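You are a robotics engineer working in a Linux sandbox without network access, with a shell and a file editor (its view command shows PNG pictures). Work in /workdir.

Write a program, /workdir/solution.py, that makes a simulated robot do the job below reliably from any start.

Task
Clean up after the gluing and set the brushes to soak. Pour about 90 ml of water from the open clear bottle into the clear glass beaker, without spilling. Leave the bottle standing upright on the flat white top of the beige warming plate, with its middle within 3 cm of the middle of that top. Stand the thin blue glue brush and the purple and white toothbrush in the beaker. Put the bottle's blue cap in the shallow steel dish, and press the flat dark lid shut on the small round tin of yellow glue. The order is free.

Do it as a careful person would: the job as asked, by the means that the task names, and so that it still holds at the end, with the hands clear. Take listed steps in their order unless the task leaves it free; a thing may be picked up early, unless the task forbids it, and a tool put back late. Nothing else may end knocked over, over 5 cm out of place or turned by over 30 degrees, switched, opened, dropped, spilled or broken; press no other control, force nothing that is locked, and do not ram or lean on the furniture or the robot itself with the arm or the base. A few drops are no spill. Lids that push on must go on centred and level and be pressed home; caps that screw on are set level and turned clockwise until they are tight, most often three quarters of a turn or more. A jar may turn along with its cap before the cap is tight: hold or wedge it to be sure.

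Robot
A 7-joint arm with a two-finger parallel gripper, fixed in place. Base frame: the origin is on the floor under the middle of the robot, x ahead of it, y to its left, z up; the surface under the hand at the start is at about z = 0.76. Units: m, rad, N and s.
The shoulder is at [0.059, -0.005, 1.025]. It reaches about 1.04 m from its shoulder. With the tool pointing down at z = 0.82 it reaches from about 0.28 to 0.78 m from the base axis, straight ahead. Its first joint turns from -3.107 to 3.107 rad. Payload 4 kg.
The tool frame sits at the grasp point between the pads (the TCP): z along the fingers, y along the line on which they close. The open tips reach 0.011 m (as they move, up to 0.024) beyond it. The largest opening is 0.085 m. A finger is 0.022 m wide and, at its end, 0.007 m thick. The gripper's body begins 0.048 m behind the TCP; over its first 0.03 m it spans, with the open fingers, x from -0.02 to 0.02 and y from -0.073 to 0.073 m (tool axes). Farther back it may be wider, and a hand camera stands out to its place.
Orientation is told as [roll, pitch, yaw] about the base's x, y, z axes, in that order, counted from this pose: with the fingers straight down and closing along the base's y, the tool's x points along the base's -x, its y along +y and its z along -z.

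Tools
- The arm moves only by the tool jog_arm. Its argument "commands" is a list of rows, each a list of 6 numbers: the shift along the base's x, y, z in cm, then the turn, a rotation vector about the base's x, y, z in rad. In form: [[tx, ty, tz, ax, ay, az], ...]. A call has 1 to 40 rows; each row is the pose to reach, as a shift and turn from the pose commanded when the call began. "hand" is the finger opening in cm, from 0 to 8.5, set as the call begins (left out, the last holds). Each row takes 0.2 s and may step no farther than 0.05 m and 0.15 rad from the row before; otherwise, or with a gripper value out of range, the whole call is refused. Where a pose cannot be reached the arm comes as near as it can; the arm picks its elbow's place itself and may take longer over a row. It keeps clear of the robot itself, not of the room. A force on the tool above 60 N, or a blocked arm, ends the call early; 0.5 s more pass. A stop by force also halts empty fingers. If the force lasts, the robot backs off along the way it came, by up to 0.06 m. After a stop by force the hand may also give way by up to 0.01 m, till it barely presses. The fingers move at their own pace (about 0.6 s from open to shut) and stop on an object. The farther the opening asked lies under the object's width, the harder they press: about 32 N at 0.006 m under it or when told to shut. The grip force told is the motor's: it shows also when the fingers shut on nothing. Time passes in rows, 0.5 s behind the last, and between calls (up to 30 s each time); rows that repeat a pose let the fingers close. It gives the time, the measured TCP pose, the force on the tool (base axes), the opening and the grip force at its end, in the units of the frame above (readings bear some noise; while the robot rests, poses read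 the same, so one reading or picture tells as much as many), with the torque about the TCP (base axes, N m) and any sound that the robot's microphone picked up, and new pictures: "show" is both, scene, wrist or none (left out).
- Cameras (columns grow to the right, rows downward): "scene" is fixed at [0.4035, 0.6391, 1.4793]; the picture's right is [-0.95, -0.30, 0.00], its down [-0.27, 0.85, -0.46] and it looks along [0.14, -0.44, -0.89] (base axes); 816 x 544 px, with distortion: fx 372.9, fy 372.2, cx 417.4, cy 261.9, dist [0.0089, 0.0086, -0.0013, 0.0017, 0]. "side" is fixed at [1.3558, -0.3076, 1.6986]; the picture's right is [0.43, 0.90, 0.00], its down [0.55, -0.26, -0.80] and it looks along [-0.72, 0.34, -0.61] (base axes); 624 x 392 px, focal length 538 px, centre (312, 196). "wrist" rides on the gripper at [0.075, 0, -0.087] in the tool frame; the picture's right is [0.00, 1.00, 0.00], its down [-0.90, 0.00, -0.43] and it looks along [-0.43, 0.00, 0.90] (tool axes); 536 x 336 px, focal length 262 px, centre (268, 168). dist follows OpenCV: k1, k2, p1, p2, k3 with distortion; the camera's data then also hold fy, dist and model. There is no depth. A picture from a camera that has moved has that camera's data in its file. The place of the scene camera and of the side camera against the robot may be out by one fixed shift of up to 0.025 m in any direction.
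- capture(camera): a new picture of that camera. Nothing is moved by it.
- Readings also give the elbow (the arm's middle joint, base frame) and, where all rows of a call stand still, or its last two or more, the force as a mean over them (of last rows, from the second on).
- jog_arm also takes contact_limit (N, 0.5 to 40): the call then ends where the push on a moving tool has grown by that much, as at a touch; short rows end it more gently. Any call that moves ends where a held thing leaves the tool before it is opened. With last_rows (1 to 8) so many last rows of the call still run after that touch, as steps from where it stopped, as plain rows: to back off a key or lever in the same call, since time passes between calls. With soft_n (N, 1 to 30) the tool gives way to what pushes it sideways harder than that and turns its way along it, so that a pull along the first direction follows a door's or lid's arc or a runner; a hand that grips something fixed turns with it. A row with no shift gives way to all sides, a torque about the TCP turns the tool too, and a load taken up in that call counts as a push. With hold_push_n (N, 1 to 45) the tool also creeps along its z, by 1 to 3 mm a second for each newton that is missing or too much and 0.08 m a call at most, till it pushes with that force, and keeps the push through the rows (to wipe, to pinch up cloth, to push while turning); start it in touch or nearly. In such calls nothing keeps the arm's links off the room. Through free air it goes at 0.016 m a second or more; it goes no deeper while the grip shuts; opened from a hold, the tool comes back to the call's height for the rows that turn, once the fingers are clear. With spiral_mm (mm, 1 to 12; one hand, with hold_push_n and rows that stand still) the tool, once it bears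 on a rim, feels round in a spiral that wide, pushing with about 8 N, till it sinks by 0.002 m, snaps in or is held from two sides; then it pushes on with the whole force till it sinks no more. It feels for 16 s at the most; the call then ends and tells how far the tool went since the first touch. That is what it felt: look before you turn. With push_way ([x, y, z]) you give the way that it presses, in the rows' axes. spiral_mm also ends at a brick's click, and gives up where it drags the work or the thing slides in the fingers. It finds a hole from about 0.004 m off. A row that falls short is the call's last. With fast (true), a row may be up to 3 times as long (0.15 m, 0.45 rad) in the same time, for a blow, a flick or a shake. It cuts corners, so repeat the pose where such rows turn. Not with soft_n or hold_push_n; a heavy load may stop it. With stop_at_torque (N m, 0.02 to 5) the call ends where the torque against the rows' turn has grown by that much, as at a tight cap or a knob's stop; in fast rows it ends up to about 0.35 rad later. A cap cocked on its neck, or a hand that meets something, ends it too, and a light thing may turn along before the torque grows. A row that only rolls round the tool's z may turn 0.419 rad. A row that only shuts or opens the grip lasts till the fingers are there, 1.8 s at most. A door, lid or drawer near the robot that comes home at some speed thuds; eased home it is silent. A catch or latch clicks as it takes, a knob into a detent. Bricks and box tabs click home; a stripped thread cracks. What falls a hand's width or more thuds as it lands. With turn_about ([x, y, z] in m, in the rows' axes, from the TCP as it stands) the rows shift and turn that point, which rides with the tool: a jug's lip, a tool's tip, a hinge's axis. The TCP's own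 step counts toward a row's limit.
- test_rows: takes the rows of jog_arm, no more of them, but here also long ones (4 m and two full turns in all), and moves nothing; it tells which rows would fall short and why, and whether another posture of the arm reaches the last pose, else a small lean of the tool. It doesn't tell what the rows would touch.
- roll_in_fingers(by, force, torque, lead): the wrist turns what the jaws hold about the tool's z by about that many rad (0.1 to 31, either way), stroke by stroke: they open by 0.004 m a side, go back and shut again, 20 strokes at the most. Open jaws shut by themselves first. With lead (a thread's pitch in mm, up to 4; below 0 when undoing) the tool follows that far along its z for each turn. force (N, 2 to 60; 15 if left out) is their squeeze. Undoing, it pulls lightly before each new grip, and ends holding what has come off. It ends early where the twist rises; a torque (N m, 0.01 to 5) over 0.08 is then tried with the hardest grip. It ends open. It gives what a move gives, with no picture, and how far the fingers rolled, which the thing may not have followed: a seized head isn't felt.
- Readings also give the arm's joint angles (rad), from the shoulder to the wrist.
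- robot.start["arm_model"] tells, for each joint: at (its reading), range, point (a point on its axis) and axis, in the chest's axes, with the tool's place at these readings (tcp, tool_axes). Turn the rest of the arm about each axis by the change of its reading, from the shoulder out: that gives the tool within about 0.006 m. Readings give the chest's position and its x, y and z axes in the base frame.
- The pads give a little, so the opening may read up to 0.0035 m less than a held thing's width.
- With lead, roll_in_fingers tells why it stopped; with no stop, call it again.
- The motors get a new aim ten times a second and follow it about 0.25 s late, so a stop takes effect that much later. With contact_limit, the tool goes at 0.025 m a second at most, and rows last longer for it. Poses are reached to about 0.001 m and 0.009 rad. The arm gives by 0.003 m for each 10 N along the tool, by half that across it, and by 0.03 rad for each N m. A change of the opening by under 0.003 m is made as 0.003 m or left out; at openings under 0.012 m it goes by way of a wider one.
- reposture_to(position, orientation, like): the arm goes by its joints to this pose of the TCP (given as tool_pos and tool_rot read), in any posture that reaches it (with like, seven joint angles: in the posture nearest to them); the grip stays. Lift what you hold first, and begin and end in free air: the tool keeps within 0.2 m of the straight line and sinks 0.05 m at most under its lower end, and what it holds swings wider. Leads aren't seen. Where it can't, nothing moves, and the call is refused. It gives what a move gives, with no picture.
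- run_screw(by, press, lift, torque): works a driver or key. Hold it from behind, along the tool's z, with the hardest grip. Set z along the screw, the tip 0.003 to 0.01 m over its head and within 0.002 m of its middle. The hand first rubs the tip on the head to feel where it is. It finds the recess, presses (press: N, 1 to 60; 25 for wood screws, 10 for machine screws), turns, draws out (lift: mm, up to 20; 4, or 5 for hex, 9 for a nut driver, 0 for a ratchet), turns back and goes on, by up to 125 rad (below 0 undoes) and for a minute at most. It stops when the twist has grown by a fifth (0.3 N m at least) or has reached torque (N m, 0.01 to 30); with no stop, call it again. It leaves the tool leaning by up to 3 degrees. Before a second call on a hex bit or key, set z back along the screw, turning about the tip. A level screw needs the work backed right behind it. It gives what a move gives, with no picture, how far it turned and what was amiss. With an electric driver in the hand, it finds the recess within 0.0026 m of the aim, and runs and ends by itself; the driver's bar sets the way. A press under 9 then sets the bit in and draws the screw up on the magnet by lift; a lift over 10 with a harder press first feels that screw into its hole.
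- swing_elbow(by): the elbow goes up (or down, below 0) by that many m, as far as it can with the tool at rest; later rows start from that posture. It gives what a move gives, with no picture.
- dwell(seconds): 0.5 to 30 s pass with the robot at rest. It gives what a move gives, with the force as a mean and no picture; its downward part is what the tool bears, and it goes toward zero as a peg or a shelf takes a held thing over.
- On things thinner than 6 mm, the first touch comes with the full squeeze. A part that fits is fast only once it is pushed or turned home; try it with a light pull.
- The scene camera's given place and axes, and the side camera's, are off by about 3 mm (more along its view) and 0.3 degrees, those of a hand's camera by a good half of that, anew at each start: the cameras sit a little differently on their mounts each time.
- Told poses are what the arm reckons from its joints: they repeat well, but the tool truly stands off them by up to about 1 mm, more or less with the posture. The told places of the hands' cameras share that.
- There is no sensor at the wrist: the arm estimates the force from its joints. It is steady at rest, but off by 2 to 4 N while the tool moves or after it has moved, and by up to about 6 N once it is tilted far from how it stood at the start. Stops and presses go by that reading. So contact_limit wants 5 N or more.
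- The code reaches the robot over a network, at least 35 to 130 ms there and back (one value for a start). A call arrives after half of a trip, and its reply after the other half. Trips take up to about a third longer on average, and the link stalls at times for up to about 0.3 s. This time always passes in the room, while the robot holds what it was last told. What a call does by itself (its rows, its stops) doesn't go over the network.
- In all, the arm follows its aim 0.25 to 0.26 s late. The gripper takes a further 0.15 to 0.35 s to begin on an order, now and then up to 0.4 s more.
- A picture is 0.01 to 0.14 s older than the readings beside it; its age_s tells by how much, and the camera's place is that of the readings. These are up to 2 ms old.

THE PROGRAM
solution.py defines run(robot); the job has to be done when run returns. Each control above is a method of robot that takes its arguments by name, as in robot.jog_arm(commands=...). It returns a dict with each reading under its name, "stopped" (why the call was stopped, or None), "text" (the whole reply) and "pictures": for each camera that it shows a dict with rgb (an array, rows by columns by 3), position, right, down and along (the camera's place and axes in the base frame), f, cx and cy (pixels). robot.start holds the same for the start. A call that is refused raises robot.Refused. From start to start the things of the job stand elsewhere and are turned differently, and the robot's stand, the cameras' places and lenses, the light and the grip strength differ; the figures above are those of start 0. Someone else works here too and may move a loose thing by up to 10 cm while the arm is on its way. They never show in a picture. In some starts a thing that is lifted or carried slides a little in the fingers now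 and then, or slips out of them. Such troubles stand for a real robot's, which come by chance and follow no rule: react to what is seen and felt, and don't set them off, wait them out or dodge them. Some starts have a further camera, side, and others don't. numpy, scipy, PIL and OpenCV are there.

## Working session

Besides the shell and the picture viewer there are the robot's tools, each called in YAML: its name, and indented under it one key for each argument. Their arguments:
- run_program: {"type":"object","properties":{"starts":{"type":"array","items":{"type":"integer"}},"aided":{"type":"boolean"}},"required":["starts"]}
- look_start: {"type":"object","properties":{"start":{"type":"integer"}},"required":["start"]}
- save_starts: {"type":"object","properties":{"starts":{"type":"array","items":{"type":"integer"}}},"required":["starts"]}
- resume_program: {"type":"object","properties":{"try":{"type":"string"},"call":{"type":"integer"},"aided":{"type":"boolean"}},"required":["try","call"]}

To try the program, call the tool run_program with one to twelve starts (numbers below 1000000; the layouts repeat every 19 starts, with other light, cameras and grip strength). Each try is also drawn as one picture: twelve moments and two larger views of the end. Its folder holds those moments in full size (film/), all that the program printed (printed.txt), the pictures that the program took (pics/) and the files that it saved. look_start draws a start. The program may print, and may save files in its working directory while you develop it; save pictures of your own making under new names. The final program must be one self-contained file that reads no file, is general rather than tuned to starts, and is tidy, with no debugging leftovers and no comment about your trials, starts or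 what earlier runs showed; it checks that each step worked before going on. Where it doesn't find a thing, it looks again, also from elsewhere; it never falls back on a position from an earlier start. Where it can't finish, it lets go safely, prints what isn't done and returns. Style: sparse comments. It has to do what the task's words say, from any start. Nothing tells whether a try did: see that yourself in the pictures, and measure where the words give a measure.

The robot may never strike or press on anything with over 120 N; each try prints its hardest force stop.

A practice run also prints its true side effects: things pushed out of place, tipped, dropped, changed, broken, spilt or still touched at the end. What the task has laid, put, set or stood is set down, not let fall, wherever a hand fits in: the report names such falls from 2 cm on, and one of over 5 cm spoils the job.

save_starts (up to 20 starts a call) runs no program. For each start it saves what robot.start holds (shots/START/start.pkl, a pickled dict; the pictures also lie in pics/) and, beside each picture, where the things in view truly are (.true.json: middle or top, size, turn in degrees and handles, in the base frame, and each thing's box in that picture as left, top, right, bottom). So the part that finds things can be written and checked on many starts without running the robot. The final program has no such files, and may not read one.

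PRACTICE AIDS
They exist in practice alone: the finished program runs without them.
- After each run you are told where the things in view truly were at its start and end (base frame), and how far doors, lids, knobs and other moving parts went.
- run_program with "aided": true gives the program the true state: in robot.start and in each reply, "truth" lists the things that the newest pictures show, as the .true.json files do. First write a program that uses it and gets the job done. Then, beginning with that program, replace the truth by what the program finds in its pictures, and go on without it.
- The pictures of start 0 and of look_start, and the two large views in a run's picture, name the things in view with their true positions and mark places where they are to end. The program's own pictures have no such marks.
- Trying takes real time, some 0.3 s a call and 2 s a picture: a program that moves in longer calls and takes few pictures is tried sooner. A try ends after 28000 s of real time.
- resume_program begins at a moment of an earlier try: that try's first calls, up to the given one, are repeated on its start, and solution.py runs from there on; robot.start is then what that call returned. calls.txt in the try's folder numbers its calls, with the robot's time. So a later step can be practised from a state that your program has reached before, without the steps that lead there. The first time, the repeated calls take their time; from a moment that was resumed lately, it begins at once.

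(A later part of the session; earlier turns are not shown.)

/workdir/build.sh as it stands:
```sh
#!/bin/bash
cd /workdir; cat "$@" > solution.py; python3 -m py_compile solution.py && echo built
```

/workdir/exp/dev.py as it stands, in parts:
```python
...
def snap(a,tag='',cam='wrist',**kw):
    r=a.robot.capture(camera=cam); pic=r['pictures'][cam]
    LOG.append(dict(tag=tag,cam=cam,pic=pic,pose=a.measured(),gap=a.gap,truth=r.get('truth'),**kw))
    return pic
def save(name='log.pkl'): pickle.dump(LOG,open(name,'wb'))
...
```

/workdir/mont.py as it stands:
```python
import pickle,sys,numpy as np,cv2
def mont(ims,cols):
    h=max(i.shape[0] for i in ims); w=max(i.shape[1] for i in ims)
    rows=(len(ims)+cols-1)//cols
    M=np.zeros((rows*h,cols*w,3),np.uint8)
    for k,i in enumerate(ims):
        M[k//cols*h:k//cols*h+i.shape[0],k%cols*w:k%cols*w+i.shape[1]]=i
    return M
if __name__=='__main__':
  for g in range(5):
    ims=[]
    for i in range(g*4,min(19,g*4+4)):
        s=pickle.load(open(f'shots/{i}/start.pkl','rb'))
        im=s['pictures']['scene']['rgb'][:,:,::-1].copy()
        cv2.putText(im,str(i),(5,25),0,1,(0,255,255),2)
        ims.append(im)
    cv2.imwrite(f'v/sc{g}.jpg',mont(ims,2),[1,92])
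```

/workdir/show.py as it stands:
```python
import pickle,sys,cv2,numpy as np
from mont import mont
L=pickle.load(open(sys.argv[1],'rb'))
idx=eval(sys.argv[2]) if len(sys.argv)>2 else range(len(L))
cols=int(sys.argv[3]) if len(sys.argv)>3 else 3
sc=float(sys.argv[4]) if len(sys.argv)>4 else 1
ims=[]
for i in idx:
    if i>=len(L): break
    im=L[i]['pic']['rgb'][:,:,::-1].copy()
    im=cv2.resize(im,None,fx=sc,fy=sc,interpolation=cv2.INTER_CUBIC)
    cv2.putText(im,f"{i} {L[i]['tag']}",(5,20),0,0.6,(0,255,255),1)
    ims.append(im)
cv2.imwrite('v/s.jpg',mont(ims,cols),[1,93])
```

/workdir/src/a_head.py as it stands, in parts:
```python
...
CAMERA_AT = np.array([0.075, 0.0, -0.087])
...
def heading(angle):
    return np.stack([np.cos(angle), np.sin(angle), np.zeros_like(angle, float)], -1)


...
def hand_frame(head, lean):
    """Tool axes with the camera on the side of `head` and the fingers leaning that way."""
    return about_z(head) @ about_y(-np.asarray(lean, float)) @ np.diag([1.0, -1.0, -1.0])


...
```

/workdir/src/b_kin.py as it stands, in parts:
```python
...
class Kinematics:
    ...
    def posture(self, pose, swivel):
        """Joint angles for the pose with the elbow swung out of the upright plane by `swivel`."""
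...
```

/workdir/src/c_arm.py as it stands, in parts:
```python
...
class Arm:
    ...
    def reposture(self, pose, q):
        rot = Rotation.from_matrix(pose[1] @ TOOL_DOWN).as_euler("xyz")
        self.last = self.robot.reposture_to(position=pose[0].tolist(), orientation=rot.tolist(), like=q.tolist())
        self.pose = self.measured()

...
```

run_program:
  starts: [19,20,21,22]
  aided: true

```text
start 19: the program ran to its end; ended at 33 s after 31 calls; force stops 0; side effects: none; picture: runs/007_start19/film.png
truly, at the start (base frame, m): rinse bottle middle [0.366, 0.1, 0.828], turned -100.0 degrees; lab beaker middle [0.312, 0.324, 0.807], turned 52.0 degrees; warming plate top [0.547, -0.03, 0.834], turned -90.0 degrees; glue brush middle [0.318, 0.451, 0.766], turned 47.0 degrees; toothbrush middle [0.334, 0.576, 0.765], turned -9.0 degrees; cap middle [0.48, 0.52, 0.773], turned -90.0 degrees; screw dish middle [0.435, 0.4, 0.774], turned -90.0 degrees; tin of ultraviolet glue middle [0.768, 0.264, 0.77], turned -113.0 degrees; cell charger plug middle [0.268, 0.2, 0.865], turned 90.0 degrees
truly, at the end (base frame, m): rinse bottle middle [0.366, 0.1, 0.828], turned -100.0 degrees; lab beaker middle [0.312, 0.324, 0.807], turned 52.0 degrees; warming plate top [0.547, -0.03, 0.834], turned -90.0 degrees; glue brush middle [0.318, 0.451, 0.766], turned 47.0 degrees; toothbrush middle [0.334, 0.576, 0.765], turned -9.0 degrees; cap middle [0.48, 0.52, 0.773], turned -90.0 degrees; screw dish middle [0.435, 0.4, 0.774], turned -90.0 degrees; tin of ultraviolet glue middle [0.768, 0.264, 0.77], turned -113.0 degrees; alcohol dish middle [0.61, 0.48, 0.844], slid to -0.0 (shut 0.0, open 0.007); cell charger plug middle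 [0.268, 0.2, 0.865], turned 90.0 degrees; glue tin lid middle [0.5, 0.29, 0.764], turned -90.0 degrees; tool pot middle [0.605, 0.288, 0.809], turned -90.0 degrees; alcohol dispenser middle [0.61, 0.48, 0.797], turned -90.0 degrees; cell charger cord middle [0.353, 0.182, 0.775]; cell charger key middle [0.598, 0.203, 0.786], slid to -0.0 (shut 0.0, open 0.002); cell charger middle [0.547, 0.17, 0.774], turned 90.0 degrees
truly, parts that move: cell charger key slides from 0 (shut) to 2 (open) mm: -0 at the start, -0 to -0 on the way, -0 at the end; warming plate key slides from 0 (shut) to 2 (open) mm: -0 at the start, -0 to -0 on the way, -0 at the end; warming plate dial turns from -90 (shut) to 90 (open) degrees: -90 at the start, -90 to -90 on the way, -90 at the end; ultraviolet box lid turns from 0 (shut) to 100 (open) degrees: -0 at the start, -0 to -0 on the way, -0 at the end; screen cleaner spray trigger turns from 0 (shut) to 20 (open) degrees: -0 at the start, -0 to -0 on the way, -0 at the end; ultraviolet lamp box key slides from 0 (shut) to 2 (open) mm: -0 at the start, -0 to -0 on the way, -0 at the end; alcohol dish slides from 0 (shut) to 7 (open) mm: -0 at the start, -0 to -0 on the way, -0 at the end
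12 t: 30.2
tool_pos: [0.611, 0.3359, 1.079]
tool_rot: [-0.005, 0.445, -2.665]
force: [0.0, 0.1, 1.1]
wrist_torque: [0.08, 0.03, -0.01]
finger_gap: 0.0852
finger_force: 0.0
joint angles: [3.061, -0.855, 1.674, 1.222, 1.138, 1.372, -0.688]
elbow: [0.373, -0.0131, 1.306]
out of reach, approached as far as the arm can: row 4 (row 4: joint 1 at its end (1 is at the shoulder); short by 0.003 m and 0.0 rad)
joints allow a turn about the tool's z of: [2.269, -3.665]
chest position: [-0.0001, -0.0, 1.0248]
chest axes: [[1.0, 0.0, 0.0], [0.0, 1.0, 0.0], [0.0, 0.0, 1.0]]
14 t: 33.0
tool_pos: [0.431, 0.3963, 1.0796]
tool_rot: [0.0, 0.447, -2.4]
force: [0.1, 0.9, 0.9]
wrist_torque: [0.0, 0.16, -0.09]
finger_gap: 0.0852
finger_force: 0.0
joint angles: [3.065, -0.607, 1.653, 1.585, 0.911, 1.176, -0.763]
elbow: [0.295, -0.0061, 1.3741]
out of reach, approached as far as the arm can: row 1 (row 1: joint 1 at its end (1 is at the shoulder); short by 0.007 m and 0.017 rad)
joints allow a turn about the tool's z of: [2.269, -3.84]
chest position: [-0.0001, -0.0, 1.0248]
chest axes: [[1.0, 0.0, 0.0], [0.0, 1.0, 0.0], [0.0, 0.0, 1.0]]
22.80362033843994 33.0 [ 3.065 -0.607  1.653  1.585  0.911  1.176 -0.763]

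start 20: the program ran to its end; ended at 37 s after 31 calls; force stops 0; side effects: none; picture: runs/007_start20/film.png
truly, at the start (base frame, m): rinse bottle middle [0.506, 0.276, 0.828], turned -27.0 degrees; lab beaker middle [0.381, 0.263, 0.807], turned -7.0 degrees; warming plate top [0.647, -0.08, 0.834], turned -90.0 degrees; glue brush middle [0.627, 0.471, 0.766], turned 89.0 degrees; toothbrush middle [0.44, 0.49, 0.765], turned 0.0 degrees; cap middle [0.58, 0.47, 0.773], turned -90.0 degrees; screw dish middle [0.421, 0.395, 0.774], turned -166.0 degrees; tin of ultraviolet glue middle [0.86, 0.18, 0.77], turned 72.0 degrees; cell charger plug middle [0.368, 0.15, 0.865], turned 90.0 degrees; warming plate plug middle [0.368, -0.05, 0.865], turned 90.0 degrees; cell charger cord middle [0.453, 0.131, 0.775]
truly, at the end (base frame, m): rinse bottle middle [0.506, 0.276, 0.828], turned -27.0 degrees; lab beaker middle [0.381, 0.263, 0.807], turned -7.0 degrees; warming plate top [0.647, -0.08, 0.834], turned -90.0 degrees; glue brush middle [0.627, 0.471, 0.766], turned 89.0 degrees; toothbrush middle [0.44, 0.49, 0.765], turned 0.0 degrees; cap middle [0.58, 0.47, 0.773], turned -90.0 degrees; screw dish middle [0.421, 0.395, 0.774], turned -166.0 degrees; tin of ultraviolet glue middle [0.86, 0.18, 0.77], turned 72.0 degrees; cell charger plug middle [0.368, 0.15, 0.865], turned 90.0 degrees; alcohol dish middle [0.71, 0.43, 0.844], slid to -0.0 (shut 0.0, open 0.007); black wiping cloth middle [0.495, 0.602, 0.772], its own corners [[0.433, 0.63, 0.764], [0.444, 0.579, 0.782], [0.538, 0.569, 0.791], [0.56, 0.593, 0.76]], 36% lying open; glue tin lid middle [0.6, 0.24, 0.764], turned -90.0 degrees; alcohol dispenser middle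 [0.71, 0.43, 0.797], turned -90.0 degrees; cell charger cord middle [0.453, 0.131, 0.775]; tool pot middle [0.705, 0.238, 0.809], turned -90.0 degrees
truly, parts that move: ultraviolet box lid turns from 0 (shut) to 100 (open) degrees: -0 at the start, -0 to -0 on the way, -0 at the end; warming plate dial turns from -90 (shut) to 90 (open) degrees: -90 at the start, -90 to -90 on the way, -90 at the end; screen cleaner spray trigger turns from 0 (shut) to 20 (open) degrees: -0 at the start, -0 to -0 on the way, -0 at the end; cell charger key slides from 0 (shut) to 2 (open) mm: -0 at the start, -0 to -0 on the way, -0 at the end; warming plate key slides from 0 (shut) to 2 (open) mm: -0 at the start, -0 to -0 on the way, -0 at the end; alcohol dish slides from 0 (shut) to 7 (open) mm: -0 at the start, -0 to -0 on the way, -0 at the end
12 t: 33.6
tool_pos: [0.6112, 0.336, 1.0794]
tool_rot: [-0.005, 0.445, -2.665]
force: [0.7, 0.5, 1.7]
wrist_torque: [0.0, 0.19, 0.17]
finger_gap: 0.0851
finger_force: 0.1
joint angles: [3.063, -0.904, 1.585, 1.216, 1.22, 1.435, -0.714]
elbow: [0.3869, -0.014, 1.2899]
out of reach, approached as far as the arm can: row 4 (row 4: joint 1 at its end (1 is at the shoulder); short by 0.004 m and 0.0 rad)
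joints allow a turn about the tool's z of: [2.269, -3.665]
chest position: [0.0, -0.0, 1.0249]
chest axes: [[1.0, 0.0, 0.0], [0.0, 1.0, 0.0], [0.0, 0.0, 1.0]]
14 t: 36.5
tool_pos: [0.4307, 0.3964, 1.0787]
tool_rot: [0.0, 0.443, -2.398]
force: [-1.2, 0.5, 1.1]
wrist_torque: [0.02, -0.04, -0.11]
finger_gap: 0.0851
finger_force: 0.1
joint angles: [3.067, -0.614, 1.648, 1.585, 0.916, 1.183, -0.764]
elbow: [0.298, -0.006, 1.372]
out of reach, approached as far as the arm can: row 1 (row 1: joint 1 at its end (1 is at the shoulder); short by 0.007 m and 0.017 rad)
joints allow a turn about the tool's z of: [2.269, -3.84]
chest position: [0.0001, -0.0001, 1.0249]
chest axes: [[1.0, 0.0, 0.0], [0.0, 1.0, 0.0001], [0.0, -0.0001, 1.0]]
24.56507444381714 36.5 [ 3.067 -0.614  1.648  1.585  0.916  1.183 -0.764]

start 21: the program ran to its end; ended at 39 s after 31 calls; force stops 0; side effects: none; picture: runs/007_start21/film.png
truly, at the start (base frame, m): rinse bottle middle [0.311, 0.159, 0.828], turned 124.0 degrees; lab beaker middle [0.248, 0.3, 0.807], turned 59.0 degrees; warming plate top [0.497, -0.13, 0.834], turned -90.0 degrees; glue brush middle [0.557, 0.433, 0.766], turned 175.0 degrees; toothbrush middle [0.28, 0.426, 0.765], turned -157.0 degrees; cap middle [0.43, 0.42, 0.773], turned -90.0 degrees; screw dish middle [0.385, 0.3, 0.774], turned -90.0 degrees; tin of ultraviolet glue middle [0.725, 0.34, 0.77], turned -3.0 degrees; cell charger plug middle [0.218, 0.1, 0.865], turned 90.0 degrees; cell charger cord middle [0.303, 0.082, 0.775]; warming plate plug middle [0.218, -0.1, 0.865], turned 90.0 degrees; glue tin lid middle [0.45, 0.19, 0.764], turned -90.0 degrees; tool pot middle [0.555, 0.188, 0.809], turned -90.0 degrees; cell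 charger middle [0.497, 0.07, 0.774], turned 90.0 degrees; cell charger key middle [0.548, 0.103, 0.786], slid to -0.0 (shut 0.0, open 0.002); alcohol dish middle [0.56, 0.38, 0.844], slid to -0.0 (shut 0.0, open 0.007)
truly, at the end (base frame, m): rinse bottle middle [0.311, 0.159, 0.828], turned 124.0 degrees; lab beaker middle [0.248, 0.3, 0.807], turned 59.0 degrees; warming plate top [0.497, -0.13, 0.834], turned -90.0 degrees; glue brush middle [0.557, 0.433, 0.766], turned 175.0 degrees; toothbrush middle [0.28, 0.426, 0.765], turned -157.0 degrees; cap middle [0.43, 0.42, 0.773], turned -90.0 degrees; screw dish middle [0.385, 0.3, 0.774], turned -90.0 degrees; tin of ultraviolet glue middle [0.725, 0.34, 0.77], turned -3.0 degrees; alcohol dish middle [0.56, 0.38, 0.844], slid to -0.0 (shut 0.0, open 0.007); alcohol dispenser middle [0.56, 0.38, 0.797], turned -90.0 degrees; black wiping cloth middle [0.345, 0.552, 0.772], its own corners [[0.283, 0.58, 0.764], [0.294, 0.529, 0.782], [0.388, 0.519, 0.791], [0.41, 0.543, 0.76]], 36% lying open; tool pot middle [0.555, 0.188, 0.809], turned -90.0 degrees; glue tin lid middle [0.45, 0.19, 0.764], turned -90.0 degrees; blue back cover middle [0.535, 0.601, 0.761], turned 178.0 degrees; cell charger plug middle [0.218, 0.1, 0.865], turned 90.0 degrees; cell charger key middle [0.548, 0.103, 0.786], slid to -0.0 (shut 0.0, open 0.002)
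truly, parts that move: cell charger key slides from 0 (shut) to 2 (open) mm: -0 at the start, -0 to -0 on the way, -0 at the end; alcohol dish slides from 0 (shut) to 7 (open) mm: -0 at the start, -0 to -0 on the way, -0 at the end; warming plate dial turns from -90 (shut) to 90 (open) degrees: -90 at the start, -90 to -90 on the way, -90 at the end; ultraviolet box lid turns from 0 (shut) to 100 (open) degrees: -0 at the start, -0 to -0 on the way, -0 at the end; screen cleaner spray trigger turns from 0 (shut) to 20 (open) degrees: -0 at the start, -0 to -0 on the way, -0 at the end; warming plate key slides from 0 (shut) to 2 (open) mm: -0 at the start, -0 to -0 on the way, -0 at the end
12 t: 35.3
tool_pos: [0.6122, 0.3369, 1.0791]
tool_rot: [-0.005, 0.45, -2.663]
force: [0.9, -0.6, -0.4]
wrist_torque: [-0.02, -0.01, 0.03]
finger_gap: 0.0852
finger_force: 0.1
joint angles: [3.063, -0.866, 1.656, 1.22, 1.159, 1.381, -0.693]
elbow: [0.376, -0.0129, 1.302]
out of reach, approached as far as the arm can: row 5 (row 5: joint 1 at its end (1 is at the shoulder); short by 0.039 m and 0.035 rad)
joints allow a turn about the tool's z of: [2.269, -3.665]
chest position: [0.0, -0.0, 1.0247]
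chest axes: [[1.0, 0.0, 0.0], [0.0, 1.0, 0.0], [0.0, 0.0, 1.0]]
14 t: 38.4
tool_pos: [0.4315, 0.3966, 1.0799]
tool_rot: [-0.005, 0.445, -2.403]
force: [0.7, -0.8, 0.2]
wrist_torque: [0.02, 0.08, 0.1]
finger_gap: 0.0852
finger_force: 0.2
joint angles: [3.065, -0.613, 1.649, 1.581, 0.911, 1.18, -0.763]
elbow: [0.2971, -0.0059, 1.373]
out of reach, approached as far as the arm can: row 1 (row 1: joint 1 at its end (1 is at the shoulder); short by 0.007 m and 0.017 rad)
joints allow a turn about the tool's z of: [2.269, -3.84]
chest position: [0.0, -0.0, 1.0247]
chest axes: [[1.0, 0.0, 0.0], [0.0, 1.0, 0.0001], [0.0, -0.0001, 1.0]]
28.09500503540039 38.4 [ 3.065 -0.613  1.649  1.581  0.911  1.18  -0.763]

start 22: the program ran to its end; ended at 35 s after 31 calls; force stops 0; side effects: none; picture: runs/007_start22/film.png
truly, at the start (base frame, m): rinse bottle middle [0.4, 0.162, 0.828], turned -140.0 degrees; lab beaker middle [0.269, 0.289, 0.807], turned 74.0 degrees; warming plate top [0.547, -0.13, 0.834], turned -90.0 degrees; glue brush middle [0.543, 0.388, 0.766], turned -85.0 degrees; toothbrush middle [0.34, 0.44, 0.765], turned 0.0 degrees; cap middle [0.48, 0.42, 0.773], turned -90.0 degrees; screw dish middle [0.444, 0.306, 0.774], turned 50.0 degrees; tin of ultraviolet glue middle [0.716, 0.095, 0.77], turned 63.0 degrees; warming plate plug middle [0.268, -0.1, 0.865], turned 90.0 degrees; cell charger plug middle [0.268, 0.1, 0.865], turned 90.0 degrees; warming plate middle [0.547, -0.13, 0.797], turned 90.0 degrees; cell charger cord middle [0.353, 0.082, 0.775]; warming plate cord middle [0.358, -0.119, 0.774]; cell charger middle [0.547, 0.07, 0.774], turned 90.0 degrees; cell charger key middle [0.598, 0.103, 0.786], slid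 to -0.0 (shut 0.0, open 0.002); warming plate dial middle [0.62, -0.108, 0.791], turned to -90.0 degrees (shut -90.0, open 90.0)
truly, at the end (base frame, m): rinse bottle middle [0.4, 0.162, 0.828], turned -140.0 degrees; lab beaker middle [0.269, 0.289, 0.807], turned 74.0 degrees; warming plate top [0.547, -0.13, 0.834], turned -90.0 degrees; glue brush middle [0.543, 0.388, 0.766], turned -85.0 degrees; toothbrush middle [0.34, 0.44, 0.765], turned 0.0 degrees; cap middle [0.48, 0.42, 0.773], turned -90.0 degrees; screw dish middle [0.444, 0.306, 0.774], turned 50.0 degrees; tin of ultraviolet glue middle [0.716, 0.095, 0.77], turned 63.0 degrees; alcohol dish middle [0.61, 0.38, 0.844], slid to -0.0 (shut 0.0, open 0.007); alcohol dispenser middle [0.61, 0.38, 0.797], turned -90.0 degrees; black wiping cloth middle [0.395, 0.552, 0.772], its own corners [[0.333, 0.58, 0.764], [0.344, 0.529, 0.782], [0.438, 0.519, 0.791], [0.46, 0.543, 0.76]], 36% lying open; glue tin lid middle [0.5, 0.19, 0.764], turned -90.0 degrees; tool pot middle [0.605, 0.188, 0.809], turned -90.0 degrees; cell charger plug middle [0.268, 0.1, 0.865], turned 90.0 degrees; blue back cover middle [0.585, 0.601, 0.761], turned 178.0 degrees; cell charger cord middle [0.353, 0.082, 0.775]
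truly, parts that move: cell charger key slides from 0 (shut) to 2 (open) mm: -0 at the start, -0 to -0 on the way, -0 at the end; warming plate dial turns from -90 (shut) to 90 (open) degrees: -90 at the start, -90 to -90 on the way, -90 at the end; ultraviolet box lid turns from 0 (shut) to 100 (open) degrees: -0 at the start, -0 to -0 on the way, -0 at the end; screen cleaner spray trigger turns from 0 (shut) to 20 (open) degrees: -0 at the start, -0 to -0 on the way, -0 at the end; warming plate key slides from 0 (shut) to 2 (open) mm: -0 at the start, -0 to -0 on the way, -0 at the end; alcohol dish slides from 0 (shut) to 7 (open) mm: -0 at the start, -0 to -0 on the way, -0 at the end
12 t: 32.7
tool_pos: [0.6109, 0.3355, 1.0794]
tool_rot: [0.0, 0.45, -2.658]
force: [1.9, -1.5, -0.5]
wrist_torque: [0.17, -0.06, 0.16]
finger_gap: 0.0853
finger_force: 0.1
joint angles: [3.06, -0.85, 1.679, 1.227, 1.138, 1.365, -0.684]
elbow: [0.372, -0.0128, 1.308]
out of reach, approached as far as the arm can: row 4 (row 4: joint 1 at its end (1 is at the shoulder); short by 0.003 m and 0.0 rad)
joints allow a turn about the tool's z of: [2.269, -3.665]
chest position: [-0.0, 0.0002, 1.0247]
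chest axes: [[1.0, 0.0, 0.0], [0.0, 1.0, 0.0], [0.0, 0.0, 1.0]]
14 t: 35.4
tool_pos: [0.4319, 0.3956, 1.0797]
tool_rot: [-0.002, 0.444, -2.403]
force: [1.4, -1.1, 0.4]
wrist_torque: [0.23, -0.06, 0.01]
finger_gap: 0.0853
finger_force: 0.0
joint angles: [3.063, -0.625, 1.634, 1.581, 0.929, 1.196, -0.775]
elbow: [0.3009, -0.007, 1.37]
out of reach, approached as far as the arm can: row 1 (row 1: joint 1 at its end (1 is at the shoulder); short by 0.009 m and 0.017 rad)
joints allow a turn about the tool's z of: [2.269, -3.84]
chest position: [-0.0, 0.0002, 1.0247]
chest axes: [[1.0, 0.0, 0.0], [0.0, 1.0, 0.0], [0.0, 0.0, 1.0]]
23.9256534576416 35.4 [ 3.063 -0.625  1.634  1.581  0.929  1.196 -0.775]
```

```bash
cd /workdir; ls runs; tail -n 3 runs/*start{19,20,21,22}/printed.txt | cut -c1-300
```

```text
002_start0
003_start0
004_start0
005_start0
006_start0
007_start19
007_start20
007_start21
007_start22
==> runs/007_start19/printed.txt <==
chest position: [-0.0001, -0.0, 1.0248]
chest axes: [[1.0, 0.0, 0.0], [0.0, 1.0, 0.0], [0.0, 0.0, 1.0]]
22.80362033843994 33.0 [ 3.065 -0.607  1.653  1.585  0.911  1.176 -0.763]

==> runs/007_start20/printed.txt <==
chest position: [0.0001, -0.0001, 1.0249]
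chest axes: [[1.0, 0.0, 0.0], [0.0, 1.0, 0.0001], [0.0, -0.0001, 1.0]]
24.56507444381714 36.5 [ 3.067 -0.614  1.648  1.585  0.916  1.183 -0.764]

==> runs/007_start21/printed.txt <==
chest position: [0.0, -0.0, 1.0247]
chest axes: [[1.0, 0.0, 0.0], [0.0, 1.0, 0.0001], [0.0, -0.0001, 1.0]]
28.09500503540039 38.4 [ 3.065 -0.613  1.649  1.581  0.911  1.18  -0.763]

==> runs/007_start22/printed.txt <==
chest position: [-0.0, 0.0002, 1.0247]
chest axes: [[1.0, 0.0, 0.0], [0.0, 1.0, 0.0], [0.0, 0.0, 1.0]]
23.9256534576416 35.4 [ 3.063 -0.625  1.634  1.581  0.929  1.196 -0.775]
```

```bash
cd /workdir
python3 show.py runs/007_start22/log.pkl "range(15)" 4 0.8
```

```text
(no output)
```

View /workdir/v/s.jpg

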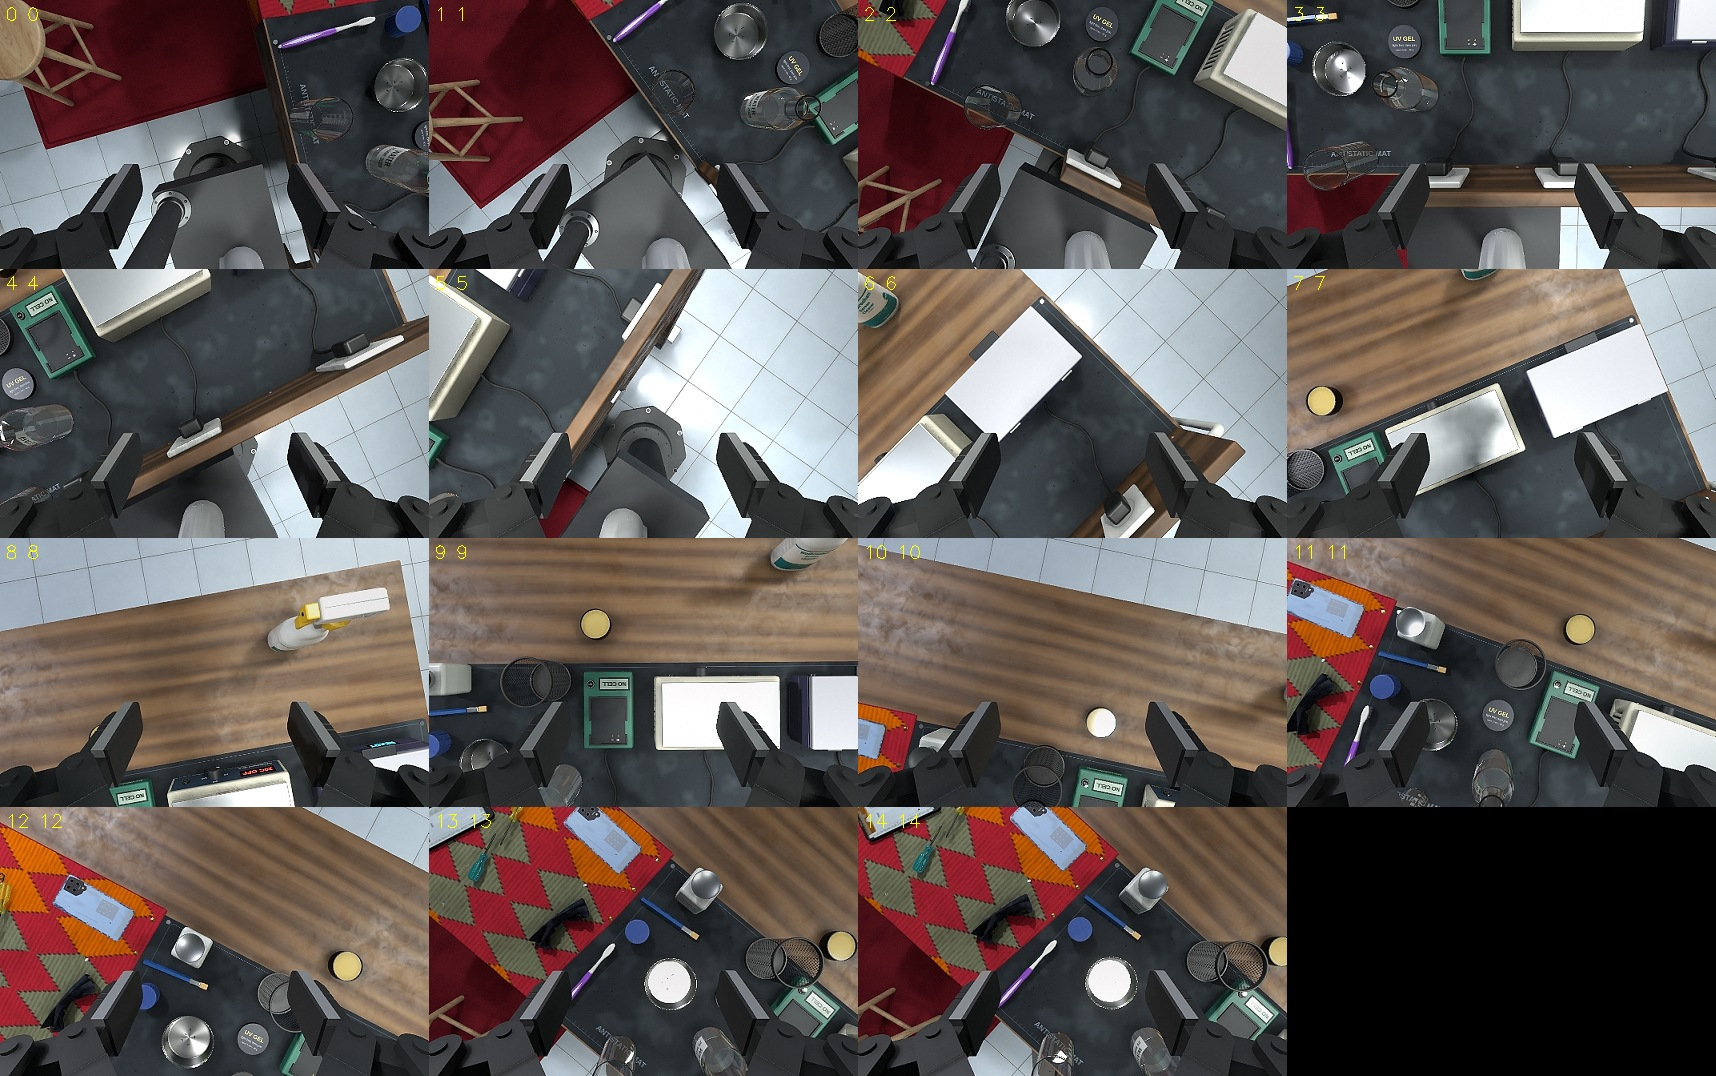

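```bash
cd /workdir; cat >> exp/dev.py <<'E'
import builtins
def print(*a,**k):
    with open('log.txt','a') as f: builtins.print(*a,file=f)
E
cat > exp/e5.py <<'E'
def run(robot):
    a=Arm(robot); t0=time.time()
    S=[(0.40,z,0.3) for z in (72,50,28,5,-20,-48)]+[(0.58,z,0.4456) for z in (-42,-15,8,28,48,65)]+[(0.75,z,0.4456) for z in (40,20,0,-25)]
    for n,(r,az,lean) in enumerate(S):
        az=np.radians(az); R=hand_frame(az,lean)
        pose=(r*heading(az)+[0,0,1.19]-R@CAMERA_AT,R)
        q=a.kin.posture(pose,np.array([0.]))[0]
        a.reposture(pose,q)
        print(n,a.last['t'],(a.joints-q).round(2),(a.pose[0]-pose[0]).round(4))
        snap(a,f'{n}')
    print(time.time()-t0,a.last['t'],a.joints)
    save()
E
./build.sh src/a_head.py src/b_kin.py src/c_arm.py exp/dev.py exp/e5.py
```

```text
built
```

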